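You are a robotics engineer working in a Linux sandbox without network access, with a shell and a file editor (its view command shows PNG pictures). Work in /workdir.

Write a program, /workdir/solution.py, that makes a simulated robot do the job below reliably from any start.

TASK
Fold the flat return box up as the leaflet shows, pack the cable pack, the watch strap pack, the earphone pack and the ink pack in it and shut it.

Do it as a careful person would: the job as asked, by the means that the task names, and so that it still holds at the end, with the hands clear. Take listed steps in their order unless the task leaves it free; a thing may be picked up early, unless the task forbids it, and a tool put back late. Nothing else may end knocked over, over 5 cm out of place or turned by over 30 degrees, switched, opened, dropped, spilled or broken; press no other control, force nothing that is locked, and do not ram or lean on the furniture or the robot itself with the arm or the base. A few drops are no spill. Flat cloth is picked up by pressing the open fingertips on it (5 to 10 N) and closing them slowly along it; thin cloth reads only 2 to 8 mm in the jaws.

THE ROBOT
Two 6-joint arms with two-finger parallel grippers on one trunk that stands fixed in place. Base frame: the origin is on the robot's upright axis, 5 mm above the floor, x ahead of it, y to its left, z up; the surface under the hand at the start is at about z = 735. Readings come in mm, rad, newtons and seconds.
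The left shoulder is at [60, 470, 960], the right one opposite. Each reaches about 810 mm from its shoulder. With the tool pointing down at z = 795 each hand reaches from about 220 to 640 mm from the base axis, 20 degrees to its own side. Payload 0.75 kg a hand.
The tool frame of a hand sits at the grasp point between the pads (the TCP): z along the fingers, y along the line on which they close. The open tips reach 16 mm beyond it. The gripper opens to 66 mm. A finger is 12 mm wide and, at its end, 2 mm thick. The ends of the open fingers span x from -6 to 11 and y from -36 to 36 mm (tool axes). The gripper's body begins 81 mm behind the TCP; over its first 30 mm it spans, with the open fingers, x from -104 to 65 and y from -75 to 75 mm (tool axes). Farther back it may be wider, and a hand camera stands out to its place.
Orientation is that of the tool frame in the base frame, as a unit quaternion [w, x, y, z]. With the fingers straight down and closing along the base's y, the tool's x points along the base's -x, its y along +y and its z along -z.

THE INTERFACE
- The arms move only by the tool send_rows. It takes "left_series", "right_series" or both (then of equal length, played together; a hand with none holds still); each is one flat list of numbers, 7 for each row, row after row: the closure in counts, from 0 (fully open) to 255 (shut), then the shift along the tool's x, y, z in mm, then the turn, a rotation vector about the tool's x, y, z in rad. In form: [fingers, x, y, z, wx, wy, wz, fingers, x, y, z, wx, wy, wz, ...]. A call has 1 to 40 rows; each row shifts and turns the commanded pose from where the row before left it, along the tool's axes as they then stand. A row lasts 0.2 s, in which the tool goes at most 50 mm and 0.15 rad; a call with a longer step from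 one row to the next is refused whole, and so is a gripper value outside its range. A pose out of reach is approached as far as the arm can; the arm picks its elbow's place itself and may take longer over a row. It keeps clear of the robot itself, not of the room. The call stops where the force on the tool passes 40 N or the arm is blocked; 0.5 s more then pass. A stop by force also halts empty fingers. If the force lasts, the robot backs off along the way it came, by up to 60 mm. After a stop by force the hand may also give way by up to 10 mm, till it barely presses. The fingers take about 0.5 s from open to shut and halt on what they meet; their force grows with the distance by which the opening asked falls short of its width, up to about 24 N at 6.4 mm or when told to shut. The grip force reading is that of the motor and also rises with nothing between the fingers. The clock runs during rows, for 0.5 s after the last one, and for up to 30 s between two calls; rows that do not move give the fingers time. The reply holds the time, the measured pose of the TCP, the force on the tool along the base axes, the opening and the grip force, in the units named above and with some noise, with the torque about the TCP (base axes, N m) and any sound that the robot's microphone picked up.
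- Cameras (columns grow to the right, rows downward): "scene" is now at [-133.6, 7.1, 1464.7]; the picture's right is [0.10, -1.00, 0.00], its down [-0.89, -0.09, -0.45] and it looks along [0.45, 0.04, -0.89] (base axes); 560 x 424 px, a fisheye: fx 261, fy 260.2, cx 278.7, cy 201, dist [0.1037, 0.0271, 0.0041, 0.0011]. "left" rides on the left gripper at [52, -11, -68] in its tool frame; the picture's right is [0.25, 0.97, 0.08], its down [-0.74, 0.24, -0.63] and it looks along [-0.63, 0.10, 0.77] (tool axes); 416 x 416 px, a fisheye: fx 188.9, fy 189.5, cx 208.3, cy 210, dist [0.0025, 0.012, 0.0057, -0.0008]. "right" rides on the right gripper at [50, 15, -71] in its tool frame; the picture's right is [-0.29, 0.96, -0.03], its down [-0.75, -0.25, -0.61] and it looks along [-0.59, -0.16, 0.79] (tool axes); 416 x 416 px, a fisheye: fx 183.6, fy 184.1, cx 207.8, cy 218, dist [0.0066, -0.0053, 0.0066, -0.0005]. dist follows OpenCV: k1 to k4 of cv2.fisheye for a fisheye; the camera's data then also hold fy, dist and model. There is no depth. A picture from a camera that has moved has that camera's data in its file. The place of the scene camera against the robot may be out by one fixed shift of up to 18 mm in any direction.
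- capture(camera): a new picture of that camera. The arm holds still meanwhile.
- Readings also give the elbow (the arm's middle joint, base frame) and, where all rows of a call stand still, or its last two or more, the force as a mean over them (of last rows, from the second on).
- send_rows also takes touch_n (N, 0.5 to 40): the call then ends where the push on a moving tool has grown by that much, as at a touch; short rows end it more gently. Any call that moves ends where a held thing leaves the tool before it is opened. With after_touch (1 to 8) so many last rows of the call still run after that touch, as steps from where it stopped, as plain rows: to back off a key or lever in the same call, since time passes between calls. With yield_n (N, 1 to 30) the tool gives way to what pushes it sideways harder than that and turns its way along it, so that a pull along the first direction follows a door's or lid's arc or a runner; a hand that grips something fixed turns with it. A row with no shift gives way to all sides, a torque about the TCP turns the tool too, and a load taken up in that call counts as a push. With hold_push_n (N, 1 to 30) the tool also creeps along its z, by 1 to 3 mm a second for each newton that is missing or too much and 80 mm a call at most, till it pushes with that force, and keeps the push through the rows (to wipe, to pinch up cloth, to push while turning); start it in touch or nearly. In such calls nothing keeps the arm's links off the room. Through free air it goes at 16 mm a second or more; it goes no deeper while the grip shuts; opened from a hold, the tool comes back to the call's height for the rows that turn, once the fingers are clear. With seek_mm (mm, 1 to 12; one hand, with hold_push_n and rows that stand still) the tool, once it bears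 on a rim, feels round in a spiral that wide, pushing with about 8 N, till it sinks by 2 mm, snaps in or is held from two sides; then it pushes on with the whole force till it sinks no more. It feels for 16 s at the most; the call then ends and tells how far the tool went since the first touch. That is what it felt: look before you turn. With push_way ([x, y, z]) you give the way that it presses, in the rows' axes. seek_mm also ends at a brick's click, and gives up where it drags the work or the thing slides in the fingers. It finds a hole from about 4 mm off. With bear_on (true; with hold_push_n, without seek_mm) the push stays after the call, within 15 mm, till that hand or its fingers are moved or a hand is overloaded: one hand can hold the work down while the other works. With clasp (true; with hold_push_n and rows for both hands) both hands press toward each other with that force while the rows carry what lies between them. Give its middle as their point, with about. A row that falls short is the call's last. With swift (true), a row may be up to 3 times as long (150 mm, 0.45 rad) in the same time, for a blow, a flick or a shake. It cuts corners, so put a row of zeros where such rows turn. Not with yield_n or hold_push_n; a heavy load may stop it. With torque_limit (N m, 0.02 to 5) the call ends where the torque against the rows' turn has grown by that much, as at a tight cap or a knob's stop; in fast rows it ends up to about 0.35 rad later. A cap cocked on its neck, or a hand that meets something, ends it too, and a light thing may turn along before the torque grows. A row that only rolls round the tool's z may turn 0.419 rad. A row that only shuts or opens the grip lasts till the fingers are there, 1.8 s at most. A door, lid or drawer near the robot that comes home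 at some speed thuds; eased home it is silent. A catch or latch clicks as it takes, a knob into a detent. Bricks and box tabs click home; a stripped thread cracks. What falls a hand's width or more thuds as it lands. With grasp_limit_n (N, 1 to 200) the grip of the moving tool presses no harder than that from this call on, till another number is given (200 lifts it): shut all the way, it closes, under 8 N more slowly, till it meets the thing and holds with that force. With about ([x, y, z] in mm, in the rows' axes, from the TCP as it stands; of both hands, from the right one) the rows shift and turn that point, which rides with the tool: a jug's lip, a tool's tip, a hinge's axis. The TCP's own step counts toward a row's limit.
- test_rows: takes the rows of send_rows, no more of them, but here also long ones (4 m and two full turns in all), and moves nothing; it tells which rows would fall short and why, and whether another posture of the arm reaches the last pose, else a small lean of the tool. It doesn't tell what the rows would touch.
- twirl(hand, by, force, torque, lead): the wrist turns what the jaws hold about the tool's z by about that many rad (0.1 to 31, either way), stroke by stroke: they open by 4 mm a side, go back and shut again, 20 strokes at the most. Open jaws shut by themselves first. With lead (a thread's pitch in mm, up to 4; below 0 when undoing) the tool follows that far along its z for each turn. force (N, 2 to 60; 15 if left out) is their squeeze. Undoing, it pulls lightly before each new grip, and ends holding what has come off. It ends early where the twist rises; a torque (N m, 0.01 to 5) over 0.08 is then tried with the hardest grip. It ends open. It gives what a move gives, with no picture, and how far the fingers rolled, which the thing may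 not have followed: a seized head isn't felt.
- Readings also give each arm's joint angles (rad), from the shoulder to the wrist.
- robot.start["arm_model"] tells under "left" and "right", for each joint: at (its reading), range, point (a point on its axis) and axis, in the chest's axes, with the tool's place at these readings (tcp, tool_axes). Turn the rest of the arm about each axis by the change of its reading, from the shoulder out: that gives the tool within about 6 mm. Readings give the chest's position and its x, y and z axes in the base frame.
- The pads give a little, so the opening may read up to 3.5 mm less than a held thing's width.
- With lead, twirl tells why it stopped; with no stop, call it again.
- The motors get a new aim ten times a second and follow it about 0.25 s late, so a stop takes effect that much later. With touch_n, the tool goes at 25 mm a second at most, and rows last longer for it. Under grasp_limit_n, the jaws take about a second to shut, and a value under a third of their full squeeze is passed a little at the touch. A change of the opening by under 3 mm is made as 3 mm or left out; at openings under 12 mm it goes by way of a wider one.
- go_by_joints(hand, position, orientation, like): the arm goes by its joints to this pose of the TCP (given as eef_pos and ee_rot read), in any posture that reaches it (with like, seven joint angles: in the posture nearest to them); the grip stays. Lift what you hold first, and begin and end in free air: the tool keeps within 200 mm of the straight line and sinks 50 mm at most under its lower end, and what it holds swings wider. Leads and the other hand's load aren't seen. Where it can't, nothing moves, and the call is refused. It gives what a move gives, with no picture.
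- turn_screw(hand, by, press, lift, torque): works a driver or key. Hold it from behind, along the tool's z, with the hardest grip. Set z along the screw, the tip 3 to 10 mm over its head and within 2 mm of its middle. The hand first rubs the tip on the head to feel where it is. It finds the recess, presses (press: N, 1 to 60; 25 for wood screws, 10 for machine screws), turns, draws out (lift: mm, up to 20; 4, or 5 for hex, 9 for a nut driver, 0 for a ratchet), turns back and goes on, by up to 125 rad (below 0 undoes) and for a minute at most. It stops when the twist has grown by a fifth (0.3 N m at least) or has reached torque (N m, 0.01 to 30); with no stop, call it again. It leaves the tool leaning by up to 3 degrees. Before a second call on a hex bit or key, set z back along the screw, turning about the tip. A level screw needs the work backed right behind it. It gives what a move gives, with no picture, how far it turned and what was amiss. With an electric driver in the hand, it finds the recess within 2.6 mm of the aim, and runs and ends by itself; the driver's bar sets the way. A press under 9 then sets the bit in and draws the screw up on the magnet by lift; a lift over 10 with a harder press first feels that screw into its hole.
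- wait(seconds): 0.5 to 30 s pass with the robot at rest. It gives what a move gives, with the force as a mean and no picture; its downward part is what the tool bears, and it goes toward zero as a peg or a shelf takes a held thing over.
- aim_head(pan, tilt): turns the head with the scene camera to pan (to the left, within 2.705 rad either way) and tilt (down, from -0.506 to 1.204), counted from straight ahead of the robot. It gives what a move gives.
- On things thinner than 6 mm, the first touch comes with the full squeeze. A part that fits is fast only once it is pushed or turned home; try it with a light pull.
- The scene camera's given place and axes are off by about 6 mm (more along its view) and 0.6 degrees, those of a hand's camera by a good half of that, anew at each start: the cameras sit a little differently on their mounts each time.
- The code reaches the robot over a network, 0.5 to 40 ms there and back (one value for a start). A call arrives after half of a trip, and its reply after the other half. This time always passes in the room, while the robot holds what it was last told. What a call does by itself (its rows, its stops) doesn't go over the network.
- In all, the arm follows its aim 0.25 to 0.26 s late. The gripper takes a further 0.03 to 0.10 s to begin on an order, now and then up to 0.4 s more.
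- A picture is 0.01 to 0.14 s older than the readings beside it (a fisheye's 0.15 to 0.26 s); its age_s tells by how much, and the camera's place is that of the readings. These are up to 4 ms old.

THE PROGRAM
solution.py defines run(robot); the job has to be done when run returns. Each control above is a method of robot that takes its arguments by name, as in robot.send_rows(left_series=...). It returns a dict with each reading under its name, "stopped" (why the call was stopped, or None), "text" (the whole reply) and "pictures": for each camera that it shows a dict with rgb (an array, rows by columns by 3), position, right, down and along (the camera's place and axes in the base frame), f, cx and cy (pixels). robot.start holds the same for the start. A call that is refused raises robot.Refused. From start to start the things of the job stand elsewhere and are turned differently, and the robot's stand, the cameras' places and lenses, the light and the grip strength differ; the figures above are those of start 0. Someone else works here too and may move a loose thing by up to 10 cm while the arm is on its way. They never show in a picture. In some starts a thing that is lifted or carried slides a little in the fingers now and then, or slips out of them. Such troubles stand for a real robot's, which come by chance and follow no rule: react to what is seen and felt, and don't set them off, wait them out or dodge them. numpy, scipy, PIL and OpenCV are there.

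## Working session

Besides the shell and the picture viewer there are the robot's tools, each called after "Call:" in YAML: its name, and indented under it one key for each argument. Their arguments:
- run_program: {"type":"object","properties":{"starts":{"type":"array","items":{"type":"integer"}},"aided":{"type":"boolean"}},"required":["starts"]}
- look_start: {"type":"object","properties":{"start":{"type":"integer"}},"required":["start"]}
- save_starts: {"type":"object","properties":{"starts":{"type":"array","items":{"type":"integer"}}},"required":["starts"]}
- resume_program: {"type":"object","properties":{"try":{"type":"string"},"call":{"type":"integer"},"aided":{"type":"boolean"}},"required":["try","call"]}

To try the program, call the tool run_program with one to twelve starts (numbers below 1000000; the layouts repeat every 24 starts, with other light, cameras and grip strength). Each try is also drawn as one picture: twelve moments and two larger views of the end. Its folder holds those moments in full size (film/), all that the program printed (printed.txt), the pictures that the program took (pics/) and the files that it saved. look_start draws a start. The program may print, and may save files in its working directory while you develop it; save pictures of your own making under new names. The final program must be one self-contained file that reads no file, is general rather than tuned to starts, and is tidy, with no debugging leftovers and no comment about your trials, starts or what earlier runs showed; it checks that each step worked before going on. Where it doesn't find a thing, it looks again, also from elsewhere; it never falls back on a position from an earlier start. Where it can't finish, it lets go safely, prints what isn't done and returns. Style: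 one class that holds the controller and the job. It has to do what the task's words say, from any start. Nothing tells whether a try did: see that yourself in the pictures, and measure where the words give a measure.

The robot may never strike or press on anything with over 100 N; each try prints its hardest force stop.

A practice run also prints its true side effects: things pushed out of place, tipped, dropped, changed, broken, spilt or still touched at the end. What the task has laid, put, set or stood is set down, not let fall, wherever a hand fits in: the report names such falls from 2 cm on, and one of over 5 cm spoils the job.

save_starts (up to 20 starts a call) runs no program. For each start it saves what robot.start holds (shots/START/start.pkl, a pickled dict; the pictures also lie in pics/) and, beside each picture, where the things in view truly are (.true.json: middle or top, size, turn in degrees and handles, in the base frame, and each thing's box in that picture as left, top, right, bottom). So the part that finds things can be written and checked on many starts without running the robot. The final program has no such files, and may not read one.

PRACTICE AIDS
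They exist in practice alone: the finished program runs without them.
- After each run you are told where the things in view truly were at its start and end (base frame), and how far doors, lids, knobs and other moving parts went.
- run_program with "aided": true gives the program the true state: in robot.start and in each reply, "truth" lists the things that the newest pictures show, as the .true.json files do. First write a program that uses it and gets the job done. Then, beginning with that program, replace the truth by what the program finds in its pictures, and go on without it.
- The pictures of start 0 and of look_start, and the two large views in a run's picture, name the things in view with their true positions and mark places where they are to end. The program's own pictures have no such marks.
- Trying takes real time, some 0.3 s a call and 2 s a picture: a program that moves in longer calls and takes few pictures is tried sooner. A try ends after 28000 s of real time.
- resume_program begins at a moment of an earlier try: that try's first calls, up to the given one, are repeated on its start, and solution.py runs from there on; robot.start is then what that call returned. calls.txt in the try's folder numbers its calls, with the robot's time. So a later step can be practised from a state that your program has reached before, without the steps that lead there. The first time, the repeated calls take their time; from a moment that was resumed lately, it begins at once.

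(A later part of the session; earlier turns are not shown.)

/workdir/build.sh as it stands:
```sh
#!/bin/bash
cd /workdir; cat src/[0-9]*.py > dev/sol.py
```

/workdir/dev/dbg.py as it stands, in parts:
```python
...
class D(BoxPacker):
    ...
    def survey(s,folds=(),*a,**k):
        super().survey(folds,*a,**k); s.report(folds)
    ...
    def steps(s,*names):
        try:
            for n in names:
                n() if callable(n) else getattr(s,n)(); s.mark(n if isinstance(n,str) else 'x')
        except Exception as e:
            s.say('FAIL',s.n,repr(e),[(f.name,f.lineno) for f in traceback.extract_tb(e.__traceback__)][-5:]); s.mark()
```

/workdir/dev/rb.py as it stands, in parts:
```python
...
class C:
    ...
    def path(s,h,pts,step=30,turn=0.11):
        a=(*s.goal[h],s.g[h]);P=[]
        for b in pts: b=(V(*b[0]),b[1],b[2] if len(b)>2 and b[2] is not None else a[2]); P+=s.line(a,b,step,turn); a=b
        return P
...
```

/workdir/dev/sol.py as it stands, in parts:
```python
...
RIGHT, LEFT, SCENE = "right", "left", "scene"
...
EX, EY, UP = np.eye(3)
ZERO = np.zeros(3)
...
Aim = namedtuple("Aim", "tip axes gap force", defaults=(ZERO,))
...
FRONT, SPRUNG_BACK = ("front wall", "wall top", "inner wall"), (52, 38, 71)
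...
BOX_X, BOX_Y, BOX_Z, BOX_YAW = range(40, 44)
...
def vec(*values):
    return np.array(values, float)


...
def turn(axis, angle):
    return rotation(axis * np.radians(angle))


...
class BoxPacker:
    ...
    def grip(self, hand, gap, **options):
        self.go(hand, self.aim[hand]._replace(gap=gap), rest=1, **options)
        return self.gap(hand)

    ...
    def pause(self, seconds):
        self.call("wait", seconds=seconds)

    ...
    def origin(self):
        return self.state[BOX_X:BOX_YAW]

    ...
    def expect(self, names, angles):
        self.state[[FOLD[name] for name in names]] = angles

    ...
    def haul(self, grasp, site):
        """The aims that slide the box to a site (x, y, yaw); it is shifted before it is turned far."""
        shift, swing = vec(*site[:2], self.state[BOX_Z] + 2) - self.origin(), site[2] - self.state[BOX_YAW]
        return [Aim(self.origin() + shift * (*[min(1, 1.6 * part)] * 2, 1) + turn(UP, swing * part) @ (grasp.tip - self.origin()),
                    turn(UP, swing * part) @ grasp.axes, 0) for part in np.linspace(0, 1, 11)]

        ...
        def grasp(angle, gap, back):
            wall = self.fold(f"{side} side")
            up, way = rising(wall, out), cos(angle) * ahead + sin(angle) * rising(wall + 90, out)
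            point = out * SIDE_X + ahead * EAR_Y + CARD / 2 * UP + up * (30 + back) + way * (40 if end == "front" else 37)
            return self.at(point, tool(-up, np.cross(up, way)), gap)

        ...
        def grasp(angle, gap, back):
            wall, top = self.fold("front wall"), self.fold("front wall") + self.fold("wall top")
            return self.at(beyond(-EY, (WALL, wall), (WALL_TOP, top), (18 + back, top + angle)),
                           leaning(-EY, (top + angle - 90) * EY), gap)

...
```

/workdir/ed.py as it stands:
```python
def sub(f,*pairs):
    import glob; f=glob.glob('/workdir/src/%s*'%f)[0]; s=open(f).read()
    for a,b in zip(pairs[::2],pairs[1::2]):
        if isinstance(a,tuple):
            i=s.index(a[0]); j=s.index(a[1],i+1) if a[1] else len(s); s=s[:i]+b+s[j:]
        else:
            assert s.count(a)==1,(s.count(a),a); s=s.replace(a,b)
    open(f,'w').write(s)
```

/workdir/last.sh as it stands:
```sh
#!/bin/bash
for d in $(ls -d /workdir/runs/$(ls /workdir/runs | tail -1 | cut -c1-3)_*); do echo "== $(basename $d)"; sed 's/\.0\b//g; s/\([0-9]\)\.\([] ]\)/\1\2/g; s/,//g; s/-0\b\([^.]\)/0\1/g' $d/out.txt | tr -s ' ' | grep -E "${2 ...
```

Call:
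resume_program:
  try: "097_start20"
  call: 222
  aided: true

```text
start 20: the program ran to its end; ended at 508 s after 22 calls; force stops 0; side effects: goods tray was pushed out of place; the hand isn't clear of flat box; picture: runs/099_start20/film.png
truly, at the start (base frame, mm): flat return box middle [358.0, -400.0, 732.0], turned -163.0 degrees; cable pack middle [387.0, 53.0, 743.0], turned -94.0 degrees; flat return box inside top [359.0, -402.0, 734.0], turned -163.0 degrees; watch strap pack middle [454.0, 55.0, 743.0], turned 179.0 degrees; earphone pack middle [350.0, -51.0, 744.0], turned 62.0 degrees; ink pack middle [420.0, -100.0, 743.0], turned 18.0 degrees; flat return box front wall middle [332.0, -312.0, 732.0], turned to -0.0 degrees (shut 90.0, open 0.0); flat return box right side middle [254.0, -432.0, 732.0], turned to 0.0 degrees (shut 90.0, open 0.0); flat return box wall top middle [324.0, -288.0, 732.0], turned to -0.0 degrees (shut 90.0, open 0.0); flat return box back wall middle [385.0, -488.0, 732.0], turned to -0.0 degrees (shut 90.0, open 0.0); flat return box left side middle [463.0, -369.0, 732.0], turned to 0.0 degrees (shut 90.0, open 0.0); flat return box right front ear middle [227.0, -342.0, 732.0], turned to -0.0 degrees (shut 90.0, open 0.0); flat return box inner wall middle [317.0, -263.0, 732.0], turned to 0.0 degrees (shut 90.0, open 0.0); flat return box left front ear middle [435.0, -278.0, 732.0], turned to -0.0 degrees (shut 90.0, open 0.0); flat return box right back ear middle [281.0, -519.0, 732.0], turned to 0.0 degrees (shut 90.0, open 0.0); flat return box left back ear middle [489.0, -456.0, 732.0], turned to 0.0 degrees (shut 90.0, open 0.0)
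truly, at the end (base frame, mm): flat return box middle [345.0, -205.0, 732.0], turned -93.0 degrees; cable pack middle [347.0, 244.0, 743.0], turned -90.0 degrees; flat return box inside top [346.0, -205.0, 734.0], turned -93.0 degrees; watch strap pack middle [414.0, 248.0, 743.0], turned -177.0 degrees; earphone pack middle [317.0, 138.0, 744.0], turned 65.0 degrees; ink pack middle [390.0, 93.0, 743.0], turned 22.0 degrees; flat return box inner wall middle [283.0, -201.0, 756.0], turned to 93.5 degrees (shut 90.0, open 0.0); flat return box front wall middle [276.0, -200.0, 755.0], turned to 89.4 degrees (shut 90.0, open 0.0); flat return box wall top middle [279.0, -201.0, 778.0], turned to 85.6 degrees (shut 90.0, open 0.0); flat return box right side middle [339.0, -291.0, 755.0], turned to 88.9 degrees (shut 90.0, open 0.0); flat return box left side middle [350.0, -118.0, 755.0], turned to 88.9 degrees (shut 90.0, open 0.0); flat return box back wall middle [436.0, -210.0, 732.0], turned to -0.0 degrees (shut 90.0, open 0.0); flat return box right back ear middle [429.0, -303.0, 755.0], turned to -12.7 degrees (shut 90.0, open 0.0); flat return box lid middle [523.0, -216.0, 732.0], turned to 0.0 degrees (shut 90.0, open 0.0); flat return box right lid wing middle [519.0, -314.0, 732.0], turned to 0.1 degrees (shut 90.0, open 0.0); goods tray middle [361.0, 169.0, 737.0], turned -10.0 degrees
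truly, parts that move: flat return box front wall turns from 90 (shut) to 0 (open) degrees: -0 at the start, -0 to 90.6 on the way, 89.4 at the end; flat return box right side turns from 90 (shut) to 0 (open) degrees: 0 at the start, 0 to 88.9 on the way, 88.9 at the end; flat return box wall top turns from 90 (shut) to 0 (open) degrees: -0 at the start, -0 to 85.6 on the way, 85.6 at the end; flat return box back wall turns from 90 (shut) to 0 (open) degrees: -0 at the start, -1 to -0 on the way, -0 at the end; flat return box left side turns from 90 (shut) to 0 (open) degrees: 0 at the start, 0 to 88.9 on the way, 88.9 at the end; flat return box right front ear turns from 90 (shut) to 0 (open) degrees: -0 at the start, -0 to -0 on the way, -0 at the end; flat return box inner wall turns from 90 (shut) to 0 (open) degrees: 0 at the start, 0 to 120.4 on the way, 93.5 at the end; flat return box left front ear turns from 90 (shut) to 0 (open) degrees: -0 at the start, -0 to -0 on the way, -0 at the end
```

```bash
cd /workdir; ./last.sh 90
```

```text
== 099_start20
 223 press_tabs_home l [-112 -61.5 107.7] e [-2 1 -2] g 0 26 F [-3 -1 2] fw91 wt59 iw120
227 481s [ 342 -204 -94] e 0 3 0 276/0
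 228 press_tabs_home l [-68 -64.4 59.8] e [-2 -1 0] g 0 25 F [-3 -3 2] fw91 wt59 iw120
 231 press_tabs_home l [-65.7 -63.3 53.4] e [ 0 0 2] g 0 26 F [-1 1 16] fw91 wt59 iw120
 232 press_tabs_home l [-65.8 -63.4 53.2] e [ 0 0 3] g 0 26 F [ 2 2 25] fw90 wt60 iw119
 233 press_tabs_home r [ 21.7 -63.3 15.2] e [1 2 5] g 8.2 17 F [ 6 -5 12] fw90 wt61 iw119
 234 press_tabs_home l [-66 -62.9 53.1] e [0 0 3] g 0 26 F [ 6 2 25] fw90 wt62 iw118
 235 press_tabs_home r [ 21.4 -63 15 ] e [1 2 5] g 8.5 14 F [ 5 -5 11] fw90 wt64 iw115
 236 press_tabs_home l [-66.3 -63.7 52.1] e [0 -1 2] g 0 26 F [ 9 3 26] fw90 wt74 iw107
 237 press_tabs_home r [ 20.9 -63 13.6] e [1 2 3] g 8.8 10 F [ 2 -4 5] fw90 wt78 iw102
 >> 238 press_tabs_home heard: click click
 238 press_tabs_home l [-66.9 -63.5 51.4] e [-1 0 1] g 0 26 F [ 7 1 29] fw90 wt81 iw100
 239 press_tabs_home r [ 20.6 -62.7 13.3] e [0 2 3] g 8.8 9 F [ 1 -3 3] fw90 wt81 iw100
 240 press_tabs_home r [ 21.5 -56.7 13.3] e [1 4 3] g 17.7 0 F [ 2 -2 2] fw90 wt84 iw96
 242 press_tabs_home l [-110.8 -63.8 79.1] e [-1 -1 -1] g 0 26 F [ 6 2 -2] fw89 wt86 iw94
 243 park l [-468.1 -80.1 230 ] e [ 2 -5 0] g 0 26 F [ 2 3 0] fw89 wt86 iw94
 244 press_tabs_home r [ 21.3 -50.1 13.6] e [1 4 3] g 29.9 0 F [ 1 -1 2] fw89 wt86 iw94
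MARK 244 press_tabs_home 508
```

```bash
cd /workdir; python - <<'E'
from ed import sub
sub(3,"((20, 18), (22, 14), (24, 11), (26, 8), (26, 5), (26, 3))","((20, 13), (24, 10), (26, 8), (28, 6), (31, 4))",
'''                break
        self.grip(RIGHT, 18, grasp_limit_n=200)
        self.pause(6)
''','''                self.grip(RIGHT, 18)
                self.pause(6)
                break
        self.grip(RIGHT, self.aim[RIGHT].gap, grasp_limit_n=200)
''',
("    def haul","    def slide"),'''    def haul(self, grasp, site):
        """The aims that slide the box to a site (x, y, yaw), so timed that the lid sweeps clear of the tray."""
        shift, swing = vec(*site[:2], self.state[BOX_Z] + 2) - self.origin(), site[2] - self.state[BOX_YAW]
        return [Aim(self.origin() + shift * np.clip([1.6 * part, 1.6 * part - .6 * (shift[1] > 0), 1], 0, 1)
                    + turn(UP, swing * part) @ (grasp.tip - self.origin()), turn(UP, swing * part) @ grasp.axes, 0)
                for part in np.linspace(0, 1, 11)]

''')
E
./build.sh; cat > solution.py <<'E'
import sys; sys.path.insert(0,'/workdir/dev')
from dbg import *
def run(robot):
    c=D(robot,('099_start20',244)); c.verbose=['raise_back_wall','squeeze']; c.watch=['back wall','lid','right wing','left wing','flap']; c.side=ZERO; c.split=0
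    c.expect(FRONT,SPRUNG_BACK)
    c.steps(lambda:c.survey({'front wall':90,"wall top": 85, "inner wall": 95}),'fold_back')
E
```

```text
(no output)
```

Call:
resume_program:
  try: "099_start20"
  call: 244
  aided: true

```text
start 20: the program ran to its end; ended at 793 s after 115 calls; force stops 0; side effects: goods tray was pushed out of place; picture: runs/100_start20/film.png
truly, at the start (base frame, mm): flat return box middle [358.0, -400.0, 732.0], turned -163.0 degrees; cable pack middle [387.0, 53.0, 743.0], turned -94.0 degrees; flat return box inside top [359.0, -402.0, 734.0], turned -163.0 degrees; watch strap pack middle [454.0, 55.0, 743.0], turned 179.0 degrees; earphone pack middle [350.0, -51.0, 744.0], turned 62.0 degrees; ink pack middle [420.0, -100.0, 743.0], turned 18.0 degrees; flat return box front wall middle [332.0, -312.0, 732.0], turned to -0.0 degrees (shut 90.0, open 0.0); flat return box right side middle [254.0, -432.0, 732.0], turned to 0.0 degrees (shut 90.0, open 0.0); flat return box wall top middle [324.0, -288.0, 732.0], turned to -0.0 degrees (shut 90.0, open 0.0); flat return box back wall middle [385.0, -488.0, 732.0], turned to -0.0 degrees (shut 90.0, open 0.0); flat return box left side middle [463.0, -369.0, 732.0], turned to 0.0 degrees (shut 90.0, open 0.0); flat return box right front ear middle [227.0, -342.0, 732.0], turned to -0.0 degrees (shut 90.0, open 0.0); flat return box inner wall middle [317.0, -263.0, 732.0], turned to 0.0 degrees (shut 90.0, open 0.0); flat return box left front ear middle [435.0, -278.0, 732.0], turned to -0.0 degrees (shut 90.0, open 0.0); flat return box right back ear middle [281.0, -519.0, 732.0], turned to 0.0 degrees (shut 90.0, open 0.0); flat return box left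 back ear middle [489.0, -456.0, 732.0], turned to 0.0 degrees (shut 90.0, open 0.0)
truly, at the end (base frame, mm): flat return box middle [329.0, -171.0, 732.0], turned -169.0 degrees; cable pack middle [347.0, 244.0, 743.0], turned -90.0 degrees; flat return box inside top [330.0, -173.0, 734.0], turned -169.0 degrees; watch strap pack middle [414.0, 248.0, 743.0], turned -177.0 degrees; earphone pack middle [317.0, 138.0, 744.0], turned 65.0 degrees; ink pack middle [390.0, 93.0, 743.0], turned 22.0 degrees; flat return box right lid wing middle [279.0, -330.0, 815.0], turned to 95.5 degrees (shut 90.0, open 0.0); flat return box lid flap middle [368.0, -366.0, 857.0], turned to 69.7 degrees (shut 90.0, open 0.0); flat return box lid middle [360.0, -323.0, 800.0], turned to 0.0 degrees (shut 90.0, open 0.0); flat return box right back ear middle [282.0, -248.0, 755.0], turned to 88.3 degrees (shut 90.0, open 0.0); flat return box left lid wing middle [438.0, -298.0, 815.0], turned to 92.1 degrees (shut 90.0, open 0.0); flat return box back wall middle [346.0, -256.0, 746.0], turned to 38.5 degrees (shut 90.0, open 0.0); flat return box right side middle [244.0, -188.0, 755.0], turned to 89.4 degrees (shut 90.0, open 0.0); flat return box left back ear middle [403.0, -224.0, 755.0], turned to 87.8 degrees (shut 90.0, open 0.0); flat return box wall top middle [316.0, -106.0, 777.0], turned to 85.8 degrees (shut 90.0, open 0.0); flat return box right front ear middle [259.0, -118.0, 755.0], turned to 89.6 degrees (shut 90.0, open 0.0)
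truly, parts that move: flat return box front wall turns from 90 (shut) to 0 (open) degrees: -0 at the start, -0 to 90.6 on the way, 89.4 at the end; flat return box right side turns from 90 (shut) to 0 (open) degrees: 0 at the start, 0 to 89.4 on the way, 89.4 at the end; flat return box wall top turns from 90 (shut) to 0 (open) degrees: -0 at the start, -0 to 85.8 on the way, 85.8 at the end; flat return box back wall turns from 90 (shut) to 0 (open) degrees: -0 at the start, -1 to 80.8 on the way, 38.5 at the end; flat return box left side turns from 90 (shut) to 0 (open) degrees: 0 at the start, 0 to 89 on the way, 89 at the end; flat return box right front ear turns from 90 (shut) to 0 (open) degrees: -0 at the start, -0 to 89.6 on the way, 89.6 at the end; flat return box inner wall turns from 90 (shut) to 0 (open) degrees: 0 at the start, 0 to 120.4 on the way, 93.2 at the end; flat return box left front ear turns from 90 (shut) to 0 (open) degrees: -0 at the start, -0 to -0 on the way, -0 at the end
```

```bash
cd /workdir; ./last.sh 90
```

```text
== 100_start20
246 511s [ 341 -202 -94] e -3 2 0 175/0 fw=89(89) wt=85(86) iw=95(94)
MARK 246 x 511
255 533s [ 325 -169 -168] e -3 2 0 150/5
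262 547s [ 327 -170 -168] e -1 2 0 97/2
274 576s [ 327 -169 -167] e -1 1 0 113/2 rbe=89(89)
286 607s [ 327 -168 -167] e -2 1 0 121/2 lbe=87(89)
 288 raise_back_wall r [ -0.9 -64.1 13.7] e [-1 2 0] g 36.4 0 F [0 -1 1] bw0 lid0 rw? lw0 flap?
 291 raise_back_wall r [ 1.5 -64.9 12.9] e [ 2 1 -1] g 8.2 33 F [2 2 1] bw0 lid0 rw0 lw? flap?
 292 raise_back_wall r [ -1.1 72 139.4] e [-1 0 3] g 8.5 33 F [4 0 3] bw80 lid3 rw0 lw? flap?
 294 raise_back_wall r [ 1.9 -64.2 14.7] e [2 2 1] g 8.2 33 F [2 2 2] bw38 lid0 rw0 lw? flap?
 295 raise_back_wall r [ 1.3 -63.2 14.2] e [1 2 0] g 30.3 0 F [2 3 1] bw37 lid0 rw0 lw? flap?
297 643s [ 326 -172 -168] e -2 1 0 133/0 bw=38(37)
304 656s [ 327 -175 -168] e -1 -2 0 124/9
316 685s [ 327 -171 -168] e -1 1 0 156/0 rw=66(65)
 317 squeeze r [ 84.1 243.3 137.8] e [-1 1 -1] g 52.7 0 F [0 0 2] bw? lid0 rw65 lw? flap-1
 320 squeeze r [ 84.8 177.8 84.3] e [-1 0 0] g 52.7 0 F [-1 0 1] bw? lid1 rw65 lw? flap-1
 >> 321 squeeze stopped in row 21 (right hand): LEFT
 321 squeeze r [ 62.1 168.5 94.6] e [ 2 0 0] g 4.4 18 F [ 1 -1 -2] bw44 lid-2 rw172 lw? flap-0
 322 squeeze r [ 61.6 170 93 ] e [ 1 2 -2] g 4.1 33 F [4 2 3] bw43 lid-2 rw172 lw? flap-0
 322 squeeze l [ -0.9 -66.2 50.7] e [-3 -1 3] g 0 25 F [-1 6 20] bw43 lid-2 rw172 lw? flap-0
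 323 squeeze r [ 81.7 174.6 86.7] e [-1 0 -1] g 50.7 0 F [ 1 0 2] bw? lid0 rw96 lw? flap-0
 324 squeeze r [ 83.7 241.9 145.2] e [ 1 -1 0] g 50.7 0 F [0 1 -2] bw40 lid? rw96 lw? flap-0
326 710s [ 331 -169 -165] e -1 1 0 179/1 rw=96(96)
338 739s [ 330 -168 -165] e -2 1 0 175/2 lw=66
 339 squeeze r [-86.3 245.7 137.6] e [-1 1 2] g 52.7 0 F [0 0 2] bw? lid-1 rw? lw66 flap-2
 341 squeeze r [-85.5 178.5 82.8] e [0 0 1] g 52.7 0 F [-1 0 1] bw42 lid0 rw? lw66 flap-1
 >> 342 squeeze stopped in row 21 (right hand): LEFT
 342 squeeze r [-63.8 173.8 93.4] e [-4 4 0] g 6.1 6 F [-1 1 -1] bw43 lid-2 rw? lw165 flap-1
 343 squeeze r [-63.6 173.8 93.4] e [-3 4 0] g 6.1 6 F [-1 1 0] bw43 lid-2 rw? lw166 flap-1
 343 squeeze l [ -0.2 -64.7 50.6] e [-2 -1 3] g 0 25 F [0 2 18] bw43 lid-2 rw? lw166 flap-1
 344 squeeze r [-83.1 173.3 90.3] e [0 -3 5] g 49.3 0 F [ 3 0 1] bw? lid0 rw? lw92 flap-1
 345 squeeze r [-82.9 242.6 146.9] e [0 -3 4] g 49.3 0 F [-1 0 -2] bw40 lid? rw? lw92 flap-1
347 762s [ 326 -170 -169] e -1 0 0 152/0 lw=93
358 786s [ 326 -169 -169] e -1 2 0 168/0 flap=70(70)
MARK 359 fold_back 792
```

```bash
cd /workdir && cat src/0_head.py src/1_arms.py
```

```text
"""Folds the flat return box, puts the four packs in it and shuts it.

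Lengths are mm, forces N, joint angles rad and all other angles degrees.
The box frame lies under the middle of the base: x to the right side, y to the lid, z up.
"""
import re
from collections import namedtuple

import cv2
import numpy as np
from scipy.ndimage import map_coordinates
from scipy.spatial.transform import Rotation

RIGHT, LEFT, SCENE = "right", "left", "scene"
HANDS = (RIGHT, LEFT)
MIRROR = {RIGHT: 1, LEFT: -1}
EX, EY, UP = np.eye(3)
ZERO = np.zeros(3)

# The gripper: fingertips beyond the TCP, widest opening, and points of its body from the fingertips.
TIP, WIDE = 16.0, 66.0
BODY = np.array([(0, 0, 0), (0, 0, -50), (-104, 20, -105), (-104, -20, -105), (70, 0, -90),
                 (0, 75, -97), (0, -75, -97), (0, 0, -150), (0, 0, -216)], float)
CAMERA = np.array([50, 0, -87.0])
JOINTS = [0, 1, 3, 4, 5, 6]
STIFFNESS = np.array([70, 320, 227, 25, 130, 10.0])  # N m / rad
FRICTION = np.array([2.5, 9.5, 9.5, 5, 3, 3.5]) / 1000  # rad by which a joint trails its command

# What a hand is to do: the point between its fingertips, its axes, its opening and its push.
Aim = namedtuple("Aim", "tip axes gap force", defaults=(ZERO,))
Panel = namedtuple("Panel", "parent hinge out outline")

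CARD = 3.0
SIDE_X, WALL_Y, EAR_Y, LID_X = 86.5, 69.0, 65.6, 82.2
WALL, WALL_TOP, LID = 45.2, 6.5, 127.8


def cut_blank():
    """The panels of the flat blank, each after the panel that it is hinged on."""
    def whole(half):
        return half + [(-x, y) for x, y in half[::-1]]

    panels = {
        "base": (None, (0, 0), (0, 1), whole([(86.5, -69), (86.5, 69)])),
        "front wall": ("base", (0, -69), (0, -1), whole([(87.7, -114.2), (87.7, -69)])),
        "wall top": ("front wall", (0, -114.2), (0, -1), whole([(83.5, -120.7), (83.5, -114.2)])),
        "inner wall": ("wall top", (0, -120.7), (0, -1), whole(
            [(31, -165.3), (33, -168.3), (62, -168.3), (64, -165.3), (80.5, -165.3), (83.2, -120.7)])),
        "back wall": ("base", (0, 69), (0, 1), whole([(86.5, 69), (86.5, 114.2)])),
        "lid": ("back wall", (0, 114.2), (0, 1), whole([(82.2, 114.2), (82.2, 242)])),
        "flap": ("lid", (0, 242), (0, 1), whole([(77.5, 242), (65.3, 279)])),
    }
    pairs = {
        "side": ("base", (86.5, 0), (1, 0), [(86.5, -65.6), (131.5, -65.6), (131.5, 65.6), (86.5, 65.6)]),
        "front ear": ("side", (110, -65.6), (0, -1),
                      [(89.3, -65.6), (89.3, -125.4), (120.3, -125.4), (129.6, -106), (129.7, -65.6)]),
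        "back ear": ("side", (110, 65.6), (0, 1),
                     [(129.7, 65.6), (129.6, 98.5), (120.3, 118.3), (89.3, 118.3), (89.3, 65.6)]),
        "wing": ("lid", (82.2, 180), (1, 0), [(82.2, 120), (90, 123), (97, 127.5), (103, 134),
                                              (111.3, 146), (119, 161), (119, 221), (82.2, 235.5)]),
    }
    for name, (parent, hinge, out, outline) in pairs.items():
        for side, sign in MIRROR.items():
            flip = np.array([sign, 1])
            panels[f"{side} {name}"] = (f"{side} side" if parent == "side" else parent,
                                        hinge * flip, out * flip, (outline * flip)[::sign])
    return {name: Panel(parent, np.r_[hinge, CARD / 2], np.r_[out, 0.0], np.array(outline, float))
            for name, (parent, hinge, out, outline) in panels.items()}


PANELS = cut_blank()
NAMES = list(PANELS)
FRONT, SPRUNG_BACK = ("front wall", "wall top", "inner wall"), (52, 38, 71)

# The estimate that all pictures refine. For an arm: joint offsets, shift and tilt of its base,
# shift and turn of its camera. Then the scene camera's shift and turn, the box and its folds.
SLOTS = {RIGHT: slice(0, 17), LEFT: slice(17, 34), SCENE: slice(34, 40)}
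BOX_X, BOX_Y, BOX_Z, BOX_YAW = range(40, 44)
FOLD = {name: 44 + i for i, name in enumerate(NAMES[1:])}
ARM_DOUBT = [.03, .02, .02, .06, .04, .06, 5, 5, 2, .008, .008, 2.5, 2.5, 2.5, .004, .004, .004]
FIRST_DOUBT = 2 * ARM_DOUBT + [10] * 3 + [.008] * 3 + [30, 30, 15, 10] + [.2] * len(FOLD)
DRIFT = {BOX_X: 8, BOX_Y: 8, BOX_YAW: 3}

# Places in the base frame: the middle of the right arm's part of the table, where the hands wait,
# and where the box is put (x, y, yaw) so that the arms reach the part that is folded next.
TABLE, TABLE_Z = (400, -260), 738
PARKED = {RIGHT: (340, -470, 960), LEFT: (300, 270, 960)}
SIDES_SITE, FRONT_SITE, LATCH_SITE, BACK_SITE = (335, -300, -90), (365, -305, 10), (340, -190, -95), (325, -165, -168)
DRAG_SITE, RELAY = (430, -260), (290, -12)

TRAY, TRAY_HEIGHT, TRAY_FLOOR = (182, 240), 12, 4

# A pack's colour is log(red / green) and log(green / blue), counted from grey; GREY is counted from the card.
Pack = namedtuple("Pack", "name colour size corner")
GREY = (-.15, -.27)
PACKS = (Pack("cable pack", (-.9, .69), (35, 65), (-1, 1)), Pack("watch strap pack", (.57, .82), (31, 68), (1, 1)),
         Pack("earphone pack", (-.65, -.48), (43, 52), (1, -1)), Pack("ink pack", (.37, -.68), (37, 51), (-1, -1)))


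def vec(*values):
    return np.array(values, float)


def norm(v):
    return np.linalg.norm(v, axis=-1)


def unit(v):
    return v / (norm(v)[..., None] + 1e-12)


def sin(angle):
    return np.sin(np.radians(angle))


def cos(angle):
    return np.cos(np.radians(angle))


def bearing(x, y):
    return np.degrees(np.arctan2(y, x))


def wrap(angle, period=360):
    return (angle + period / 2) % period - period / 2


def rotation(vector):
    return cv2.Rodrigues(np.asarray(vector, float))[0]


def rotation_vector(matrix):
    return Rotation.from_matrix(matrix).as_rotvec()


def turn(axis, angle):
    return rotation(axis * np.radians(angle))


def tool(along, closing):
    """Tool axes from the way that the fingers point and the line on which they close."""
    z = unit(along)
    y = unit(closing - z * (z @ closing))
    return np.c_[np.cross(y, z), y, z]


def leaning(closing, lean=ZERO):
    """Tool axes with the fingers down and the gripper leaning along `lean` by its length in degrees."""
    return tool(-unit(lean) * sin(norm(lean)) - UP * cos(norm(lean)), closing)


def flipped(aim):
    return aim._replace(axes=aim.axes * (-1, -1, 1))


def aligned(aims, last):
    """The aims, each with the gripper the same way round as in the one before."""
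    result = []
    for aim in aims:
        last = aim if np.sum((aim.axes * last.axes)[:, :2]) > 0 else flipped(aim)
        result.append(last)
    return result


def rising(angle, out=EY):
    return out * cos(angle) + UP * sin(angle)


def beyond(out, *links):
    """The end of a chain of panels (length, angle to the table) on the front or the back of the base."""
    return out * WALL_Y + CARD / 2 * UP + sum(length * rising(angle, out) for length, angle in links)


def lid_point(wall, lid, reach, inward=0):
    return beyond(EY, (WALL, wall), (reach, wall + lid), (inward, wall + lid + 90))


def grid(reach, step):
    """Level points around the origin, as an image."""
    ticks = np.arange(-reach, reach + 1, step, dtype=float)
    return np.stack(np.meshgrid(ticks, ticks, [0.], indexing="ij"), -1)[:, :, 0]


def project(picture, points):
    """Pixels of points that are given in the axes of a fisheye camera."""
    radius = np.hypot(points[..., 0], points[..., 1]) + 1e-9
    angle = np.arctan2(radius, points[..., 2])
    scale = angle * np.polyval([*picture["dist"][::-1], 1], angle ** 2) / radius
    return points[..., :2] * scale[..., None] * (picture["f"], picture["fy"]) + (picture["cx"], picture["cy"])


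def sample(image, pixels):
    return map_coordinates(image, [pixels[..., 1], pixels[..., 0]], order=1)


def climb(score, start, spreads):
    """Searches some slots of a vector for the best score near its start, in ever smaller strides."""
    values, best = start, score(start)
    for stride in (2, 1, .5, .25):
        for _ in range(6):
            before = best
            for slot, spread in spreads.items():
                for sign in (1, -1):
                    trial = values.copy()
                    trial[slot] += sign * stride * spread
                    value = score(trial) - sum(((trial[k] - start[k]) / spreads[k]) ** 2 for k in spreads)
                    if value > best:
                        values, best = trial, value
                        break
            if best == before:
                break
    return values


def border(block, margin=0, along=(-.4, -.3, -.2, -.1, 0, .1, .2, .3, .4)):
    """Points along the four sides of a level rectangle (x, y, z, yaw, width, length)."""
    points = vec(*[turn(UP, side) @ (.5, part, 0) for side in (0, 90, 180, 270) for part in along])
    return block[:3] + points * (block[4] + 2 * margin, block[5] + 2 * margin, 0) @ turn(UP, block[3]).T


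def require(condition, complaint):
    if not condition:
        raise RuntimeError(complaint)


class BoxPacker:
    """The controller of both arms, what the cameras know of the box, and the job."""

    def __init__(self, robot):
        self.robot = robot
        self.reply = robot.start
        self.state = np.zeros(len(FIRST_DOUBT))
        self.state[BOX_Z] = TABLE_Z
        self.doubt = np.diag(np.square(FIRST_DOUBT))
        self.hues, self.heard = {}, ""
        self.measure_arms()
        self.trace_outlines()
        self.lead = {hand: np.zeros((2, 6)) for hand in HANDS}
        self.way = {hand: np.zeros(6) for hand in HANDS}
        self.wanted = {hand: self.joints(hand) for hand in HANDS}
        self.driven = dict(self.wanted)
        self.aim = {hand: Aim(*self.pose(hand), WIDE) for hand in HANDS}
        self.command = {hand: self.reading(hand) for hand in HANDS}


    # ---------------------------------------------------------------- kinematics

    def measure_arms(self):
        models = self.reply["arm_model"]
        self.shoulder = {hand: np.add(models[hand]["point"][1], self.reply["chest position"]) for hand in HANDS}
        model = models[RIGHT]
        upper, fore, hand = np.diff([model["point"][i] for i in (1, 3, 5)] + [model["tcp"]], axis=0)
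        self.links = norm(upper), norm(fore), norm(hand) + TIP
        self.crank = np.arccos(unit(upper)[2]) - model["at"][1]
        self.limits = np.array(model["range"])[JOINTS]

    def chain(self, hand, q):
        """Fingertip, tool axes, and a point and the axis of each joint, for an arm without errors."""
        sign = MIRROR[hand]
        plane = rotation(UP * sign * q[0])
        fore = plane @ rotation(EY * (q[1] + q[2])) @ rotation(UP * sign * q[3])
        axes = fore @ rotation(EY * q[4]) @ rotation(UP * sign * q[5])
        shoulder = self.shoulder[hand]
        elbow = shoulder + self.links[0] * plane @ vec(np.sin(q[1] + self.crank), 0, np.cos(q[1] + self.crank))
        wrist = elbow + self.links[1] * fore[:, 2]
        return (wrist + self.links[2] * axes[:, 2], axes, np.array([shoulder, shoulder, elbow, wrist, wrist, wrist]),
                np.array([sign * UP, plane[:, 1], plane[:, 1], sign * fore[:, 2], fore[:, 1], sign * axes[:, 2]]))

    def forward(self, hand, q, errors):
        """Where the fingertips and the tool axes truly are at these joint readings."""
        tip, axes = self.chain(hand, q + errors[:6])[:2]
        tilt = rotation([*errors[9:11], 0])
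        return self.shoulder[hand] + errors[6:9] + tilt @ (tip - self.shoulder[hand]), tilt @ axes

    def inverse(self, hand, aim):
        """The joint readings at which the hand truly meets an aim; out of reach, the arm is straight."""
        errors, sign = self.state[SLOTS[hand]], MIRROR[hand]
        upper, fore, length = self.links
        tilt = rotation([*errors[9:11], 0])
        axes = tilt.T @ aim.axes
        wrist = tilt.T @ (aim.tip - self.shoulder[hand] - errors[6:9]) - length * axes[:, 2]
        swing = np.arctan2(wrist[1], wrist[0])
        bend = np.arccos(np.clip((wrist @ wrist - upper ** 2 - fore ** 2) / (2 * upper * fore), -1, 1))
        pitch = np.arccos(unit(wrist)[2]) - np.arctan2(fore * np.sin(bend), upper + fore * np.cos(bend))
        rest = (rotation(UP * swing) @ rotation(EY * (pitch + bend))).T @ axes
        return vec(sign * swing, pitch - self.crank, bend + self.crank, sign * np.arctan2(rest[1, 2], rest[0, 2]),
                   np.arccos(np.clip(rest[2, 2], -1, 1)), sign * np.arctan2(rest[2, 1], -rest[2, 0])) - errors[:6]

    def reading(self, hand):
        w, x, y, z = self.reply[f"{hand}_ee_rot"]
        axes = Rotation.from_quat([x, y, z, w]).as_matrix()
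        return Aim(self.reply[f"{hand}_eef_pos"] + TIP * axes[:, 2], axes, self.gap(hand))

    def gap(self, hand):
        return self.reply[f"{hand}_finger_gap"]

    def joints(self, hand):
        """The joint readings, refined by the finer reading of the tool's place."""
        q = np.array(self.reply[f"{hand}_joint angles"])[JOINTS]
        tip, axes, points, ways = self.chain(hand, q)
        tcp = tip - TIP * axes[:, 2]
        slope = np.cross(ways, tcp - points)
        return q + np.linalg.solve(slope @ slope.T + 180 ** 2 * np.eye(6), slope @ (self.reply[f"{hand}_eef_pos"] - tcp))

    def pose(self, hand):
        return self.forward(hand, self.joints(hand), self.state[SLOTS[hand]])

    def ease(self, hand, aims):
        """How freely an arm passes through some aims; below zero it doesn't."""
        q = np.unwrap([self.inverse(hand, aim) for aim in aims], axis=0)
        body = np.array([aim.tip + BODY @ aim.axes.T for aim in aims])
        other = self.aim[LEFT if hand == RIGHT else RIGHT]
        apart = norm(body[:, :, None] - (other.tip + BODY @ other.axes.T))
        margins = [self.limits[:, 1] - q - .03, q - self.limits[:, 0] - .03, (q[:, 2] - .45) / 2,
                   np.minimum(q[:, 4] - .25, (2.1 - np.abs(q[:, 3])) / 4),
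                   (norm(body[:, -1, :2] - self.shoulder[hand][:2]) - 170) / 200,
                   np.maximum(body[..., 0] - 165, body[..., 2] - 865) / 150, (apart - 60) / 300]
        return min(.3, *(np.min(margin) for margin in margins)) - .005 * np.abs(q[:, 5]).max()

    def way_round(self, hand, aims):
        """The first of some aims, with the gripper that way round in which the arm passes them all best."""
        return max((aims[0], flipped(aims[0])), key=lambda first: self.ease(hand, aligned(aims, first)))

    # ---------------------------------------------------------------- motion

    def call(self, control, **arguments):
        reply = getattr(self.robot, control)(**arguments)
        if "time_s" in reply:
            self.reply = reply
        self.heard += "".join(re.findall("heard:(.*)", reply["text"]))
        return reply

    def compensate(self, hand, aim):
        """The command under which the soft joints come to rest at an aim and press with its force."""
        q = self.inverse(hand, aim)
        require(np.abs(q - self.wanted[hand]).max() < 1.2, f"the {hand} wrist would have to flip")
        tip, axes, points, ways = self.chain(hand, q)
        torque = np.cross(ways, tip - points) @ aim.force / 1000
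        masses = .81 * points[2] + .6 * points[3] + .6 * (tip - 116 * axes[:, 2]) - 2.01 * points[1]
        load = 9.81e-3 * norm(masses[:2]) - torque[1]
        back, ahead = self.lead[hand] + [-FRICTION, FRICTION]
        back[1] -= max(0, .0028 * load - FRICTION[1])
        driven = q + torque / STIFFNESS
        self.way[hand] = np.clip(self.way[hand] + (driven - self.driven[hand]) / .001, -1, 1)
        self.wanted[hand], self.driven[hand], self.aim[hand] = q, driven, aim
        lead = back + (ahead - back) * (self.way[hand] + 1) / 2
        return Aim(*self.chain(hand, driven + lead)[:2], aim.gap)

    @staticmethod
    def steps_needed(start, end, step, swing):
        angle = norm(rotation_vector(start.axes.T @ end.axes))
        return int(max(norm(end.tip - start.tip) / step, angle / swing, norm(end.force - start.force) / 8.5)) + 1

    @staticmethod
    def between(start, end, count):
        swing = rotation_vector(start.axes.T @ end.axes)
        return [Aim(start.tip + (end.tip - start.tip) * part, start.axes @ rotation(swing * part),
                    start.gap + (end.gap - start.gap) * part, start.force + (end.force - start.force) * part)
                for part in np.arange(1, count + 1) / count]

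    def line(self, hand, aims, step=8):
        """A row of aims, at most `step` apart, from the hand's last aim through the given ones."""
        path = [self.aim[hand]]
        for aim in aligned(aims, path[0]):
            path += self.between(path[-1], aim, self.steps_needed(path[-1], aim, step, .11))
        return path[1:]

    def series(self, hand, commands):
        numbers = []
        for new in commands:
            old, self.command[hand] = self.command[hand], new
            shift = old.axes.T @ (new.tip - old.tip - TIP * (new.axes - old.axes)[:, 2])
            numbers += [np.clip(255 * (1 - new.gap / WIDE), 0, 255), *shift, *rotation_vector(old.axes.T @ new.axes)]
        return [float(number) for number in numbers]

    def play(self, paths, holding=False, pressing=False, **options):
        """Plays a path of aims for one hand or both.

        Card that gives way in the jaws stops a call like a lost load, so the path is taken up again,
        unless the hand was `holding` something and is now empty. Only `pressing` may end by force.
        """
        count = max(map(len, paths.values()))
        todo = {hand: [self.compensate(hand, aim) for aim in aligned(path + path[-1:] * count, self.aim[hand])[:count]]
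                for hand, path in paths.items()}
        stops = 0
        while stops < 8 and all(todo.values()):
            rows = {hand: [self.command[hand]] for hand in todo}
            for commands in zip(*todo.values()):
                pairs = list(zip(rows.values(), commands))
                parts = max(self.steps_needed(done[-1], new, 46, .148) for done, new in pairs)
                for done, new in pairs:
                    done += self.between(done[-1], new, parts)
            reply = self.call("send_rows", **options,
                              **{f"{hand}_series": self.series(hand, rows[hand][1:41]) for hand in rows})
            if not reply["stopped"]:
                todo = {hand: rows[hand][41:] for hand in rows}
                continue
            stops += 1
            row = re.search(r"in row (\d+)", reply["text"])
            todo = {hand: done[int(row[1]) + 1 if row else 41:] or done[-1:] for hand, done in rows.items()}
            todo = {hand: todo.get(hand, [self.command[hand]] * max(map(len, todo.values()))) for hand in HANDS}
            self.command = {hand: self.reading(hand)._replace(gap=todo[hand][0].gap) for hand in HANDS}
            gave_way = "left the tool" in reply["text"]
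            if not gave_way or holding and min(map(self.gap, paths)) < holding:
                for hand in paths:
                    self.wanted[hand], self.aim[hand] = self.joints(hand), Aim(*self.pose(hand), todo[hand][0].gap)
                require(pressing, "it slipped from the fingers" if gave_way else "a hand ran into something")
                return
        for hand in paths:
            require(norm(self.pose(hand)[0] - self.aim[hand].tip) < 30, f"the {hand} hand fell short of its aim")

    def go(self, hand, *aims, step=8, rest=0, **options):
        path = self.line(hand, aims, step)
        self.play({hand: path + path[-1:] * rest}, **options)

    def shifted(self, hand, shift):
        aim = self.aim[hand]
        return Aim(aim.tip + shift, aim.axes, aim.gap)

    def grip(self, hand, gap, **options):
        self.go(hand, self.aim[hand]._replace(gap=gap), rest=1, **options)
        return self.gap(hand)

    def settle(self, hand, tolerance=1.0):
        """In free air: learns by how much the joints trail their commands, and makes up for it."""
        for _ in range(2):
            if norm(self.pose(hand)[0] - self.aim[hand].tip) < tolerance:
                return
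            short = np.clip(self.wanted[hand] - self.joints(hand), -.015, .015)
            way = self.way[hand]
            self.lead[hand] += (.65 + .15 * np.outer((-1, 1), np.sign(way))) * short * (np.abs(way) > .9)
            self.lead[hand] = np.clip(self.lead[hand], -.02, .02)
            self.way[hand] = np.where(np.abs(short) > .001, np.sign(short), way)
            self.go(hand, self.aim[hand])

    def travel(self, hand, aim, height=None):
        """Rises above the box, swings across by the joints and comes straight down on an aim."""
        start = self.shifted(hand, ZERO)
        level = self.state[BOX_Z] + (height or max(90, self.box_height() + 45))
        first, last = (end._replace(tip=vec(*end.tip[:2], max(end.tip[2], level))) for end in (start, aim))
        path = self.line(hand, [start, self.shifted(hand, 4 * UP), first], 25) if start.tip[2] < level else [start]
        q0, q1 = self.inverse(hand, first), self.inverse(hand, last)
        for q in np.linspace(q0, q1, int(np.max(np.abs(q1 - q0) / [.07, .07, .09, .1, .1, .13])) + 2)[1:]:
            tip, axes = self.forward(hand, q, self.state[SLOTS[hand]])
            path.append(Aim(vec(*tip[:2], max(tip[2], level)), axes, aim.gap))
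        return path + self.between(last, aim, self.steps_needed(last, aim, 15, .11))

    def fly(self, hand, aim, *later, height=None, **options):
        """Travels to an aim, the way round that suits the later aims too."""
        first = self.way_round(hand, [aim, *later])
        require(self.ease(hand, aligned([aim, *later], first)) > -.1, f"the {hand} arm doesn't reach there")
        self.play({hand: self.travel(hand, first, height)}, **options)
        self.settle(hand)

    def park(self, *hands):
        self.play({hand: self.travel(hand, Aim(vec(*PARKED[hand]), leaning(EY), self.aim[hand].gap)) for hand in hands})

    def pause(self, seconds):
        self.call("wait", seconds=seconds)

    # ---------------------------------------------------------------- the box frame

    def origin(self):
        return self.state[BOX_X:BOX_YAW]

    def heading(self):
        return turn(UP, self.state[BOX_YAW])

    def place(self, point):
        return self.origin() + self.heading() @ point

    def fold(self, name):
        return self.state[FOLD[name]]

    def expect(self, names, angles):
        self.state[[FOLD[name] for name in names]] = angles

    def at(self, point, axes, gap=0., finger=0, ask=None, force=ZERO):
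        """An aim in the box frame: the fingertip on the tool's +y or -y side, or their middle, at a point.

        The fingers are expected to stand `gap` apart; with `ask` they are told another opening, to squeeze.
        """
        return Aim(self.place(point - axes[:, 1] * finger * gap / 2), self.heading() @ axes,
                   gap if ask is None else ask, self.heading() @ force)

    def fingertip(self, hand, side=ZERO):
        """Where the fingertip on that side is in the box frame."""
        tip, axes = self.pose(hand)
        closing = axes[:, 1] @ self.heading()
        return (tip - self.origin()) @ self.heading() + closing * np.sign(closing @ side) * self.gap(hand) / 2
```

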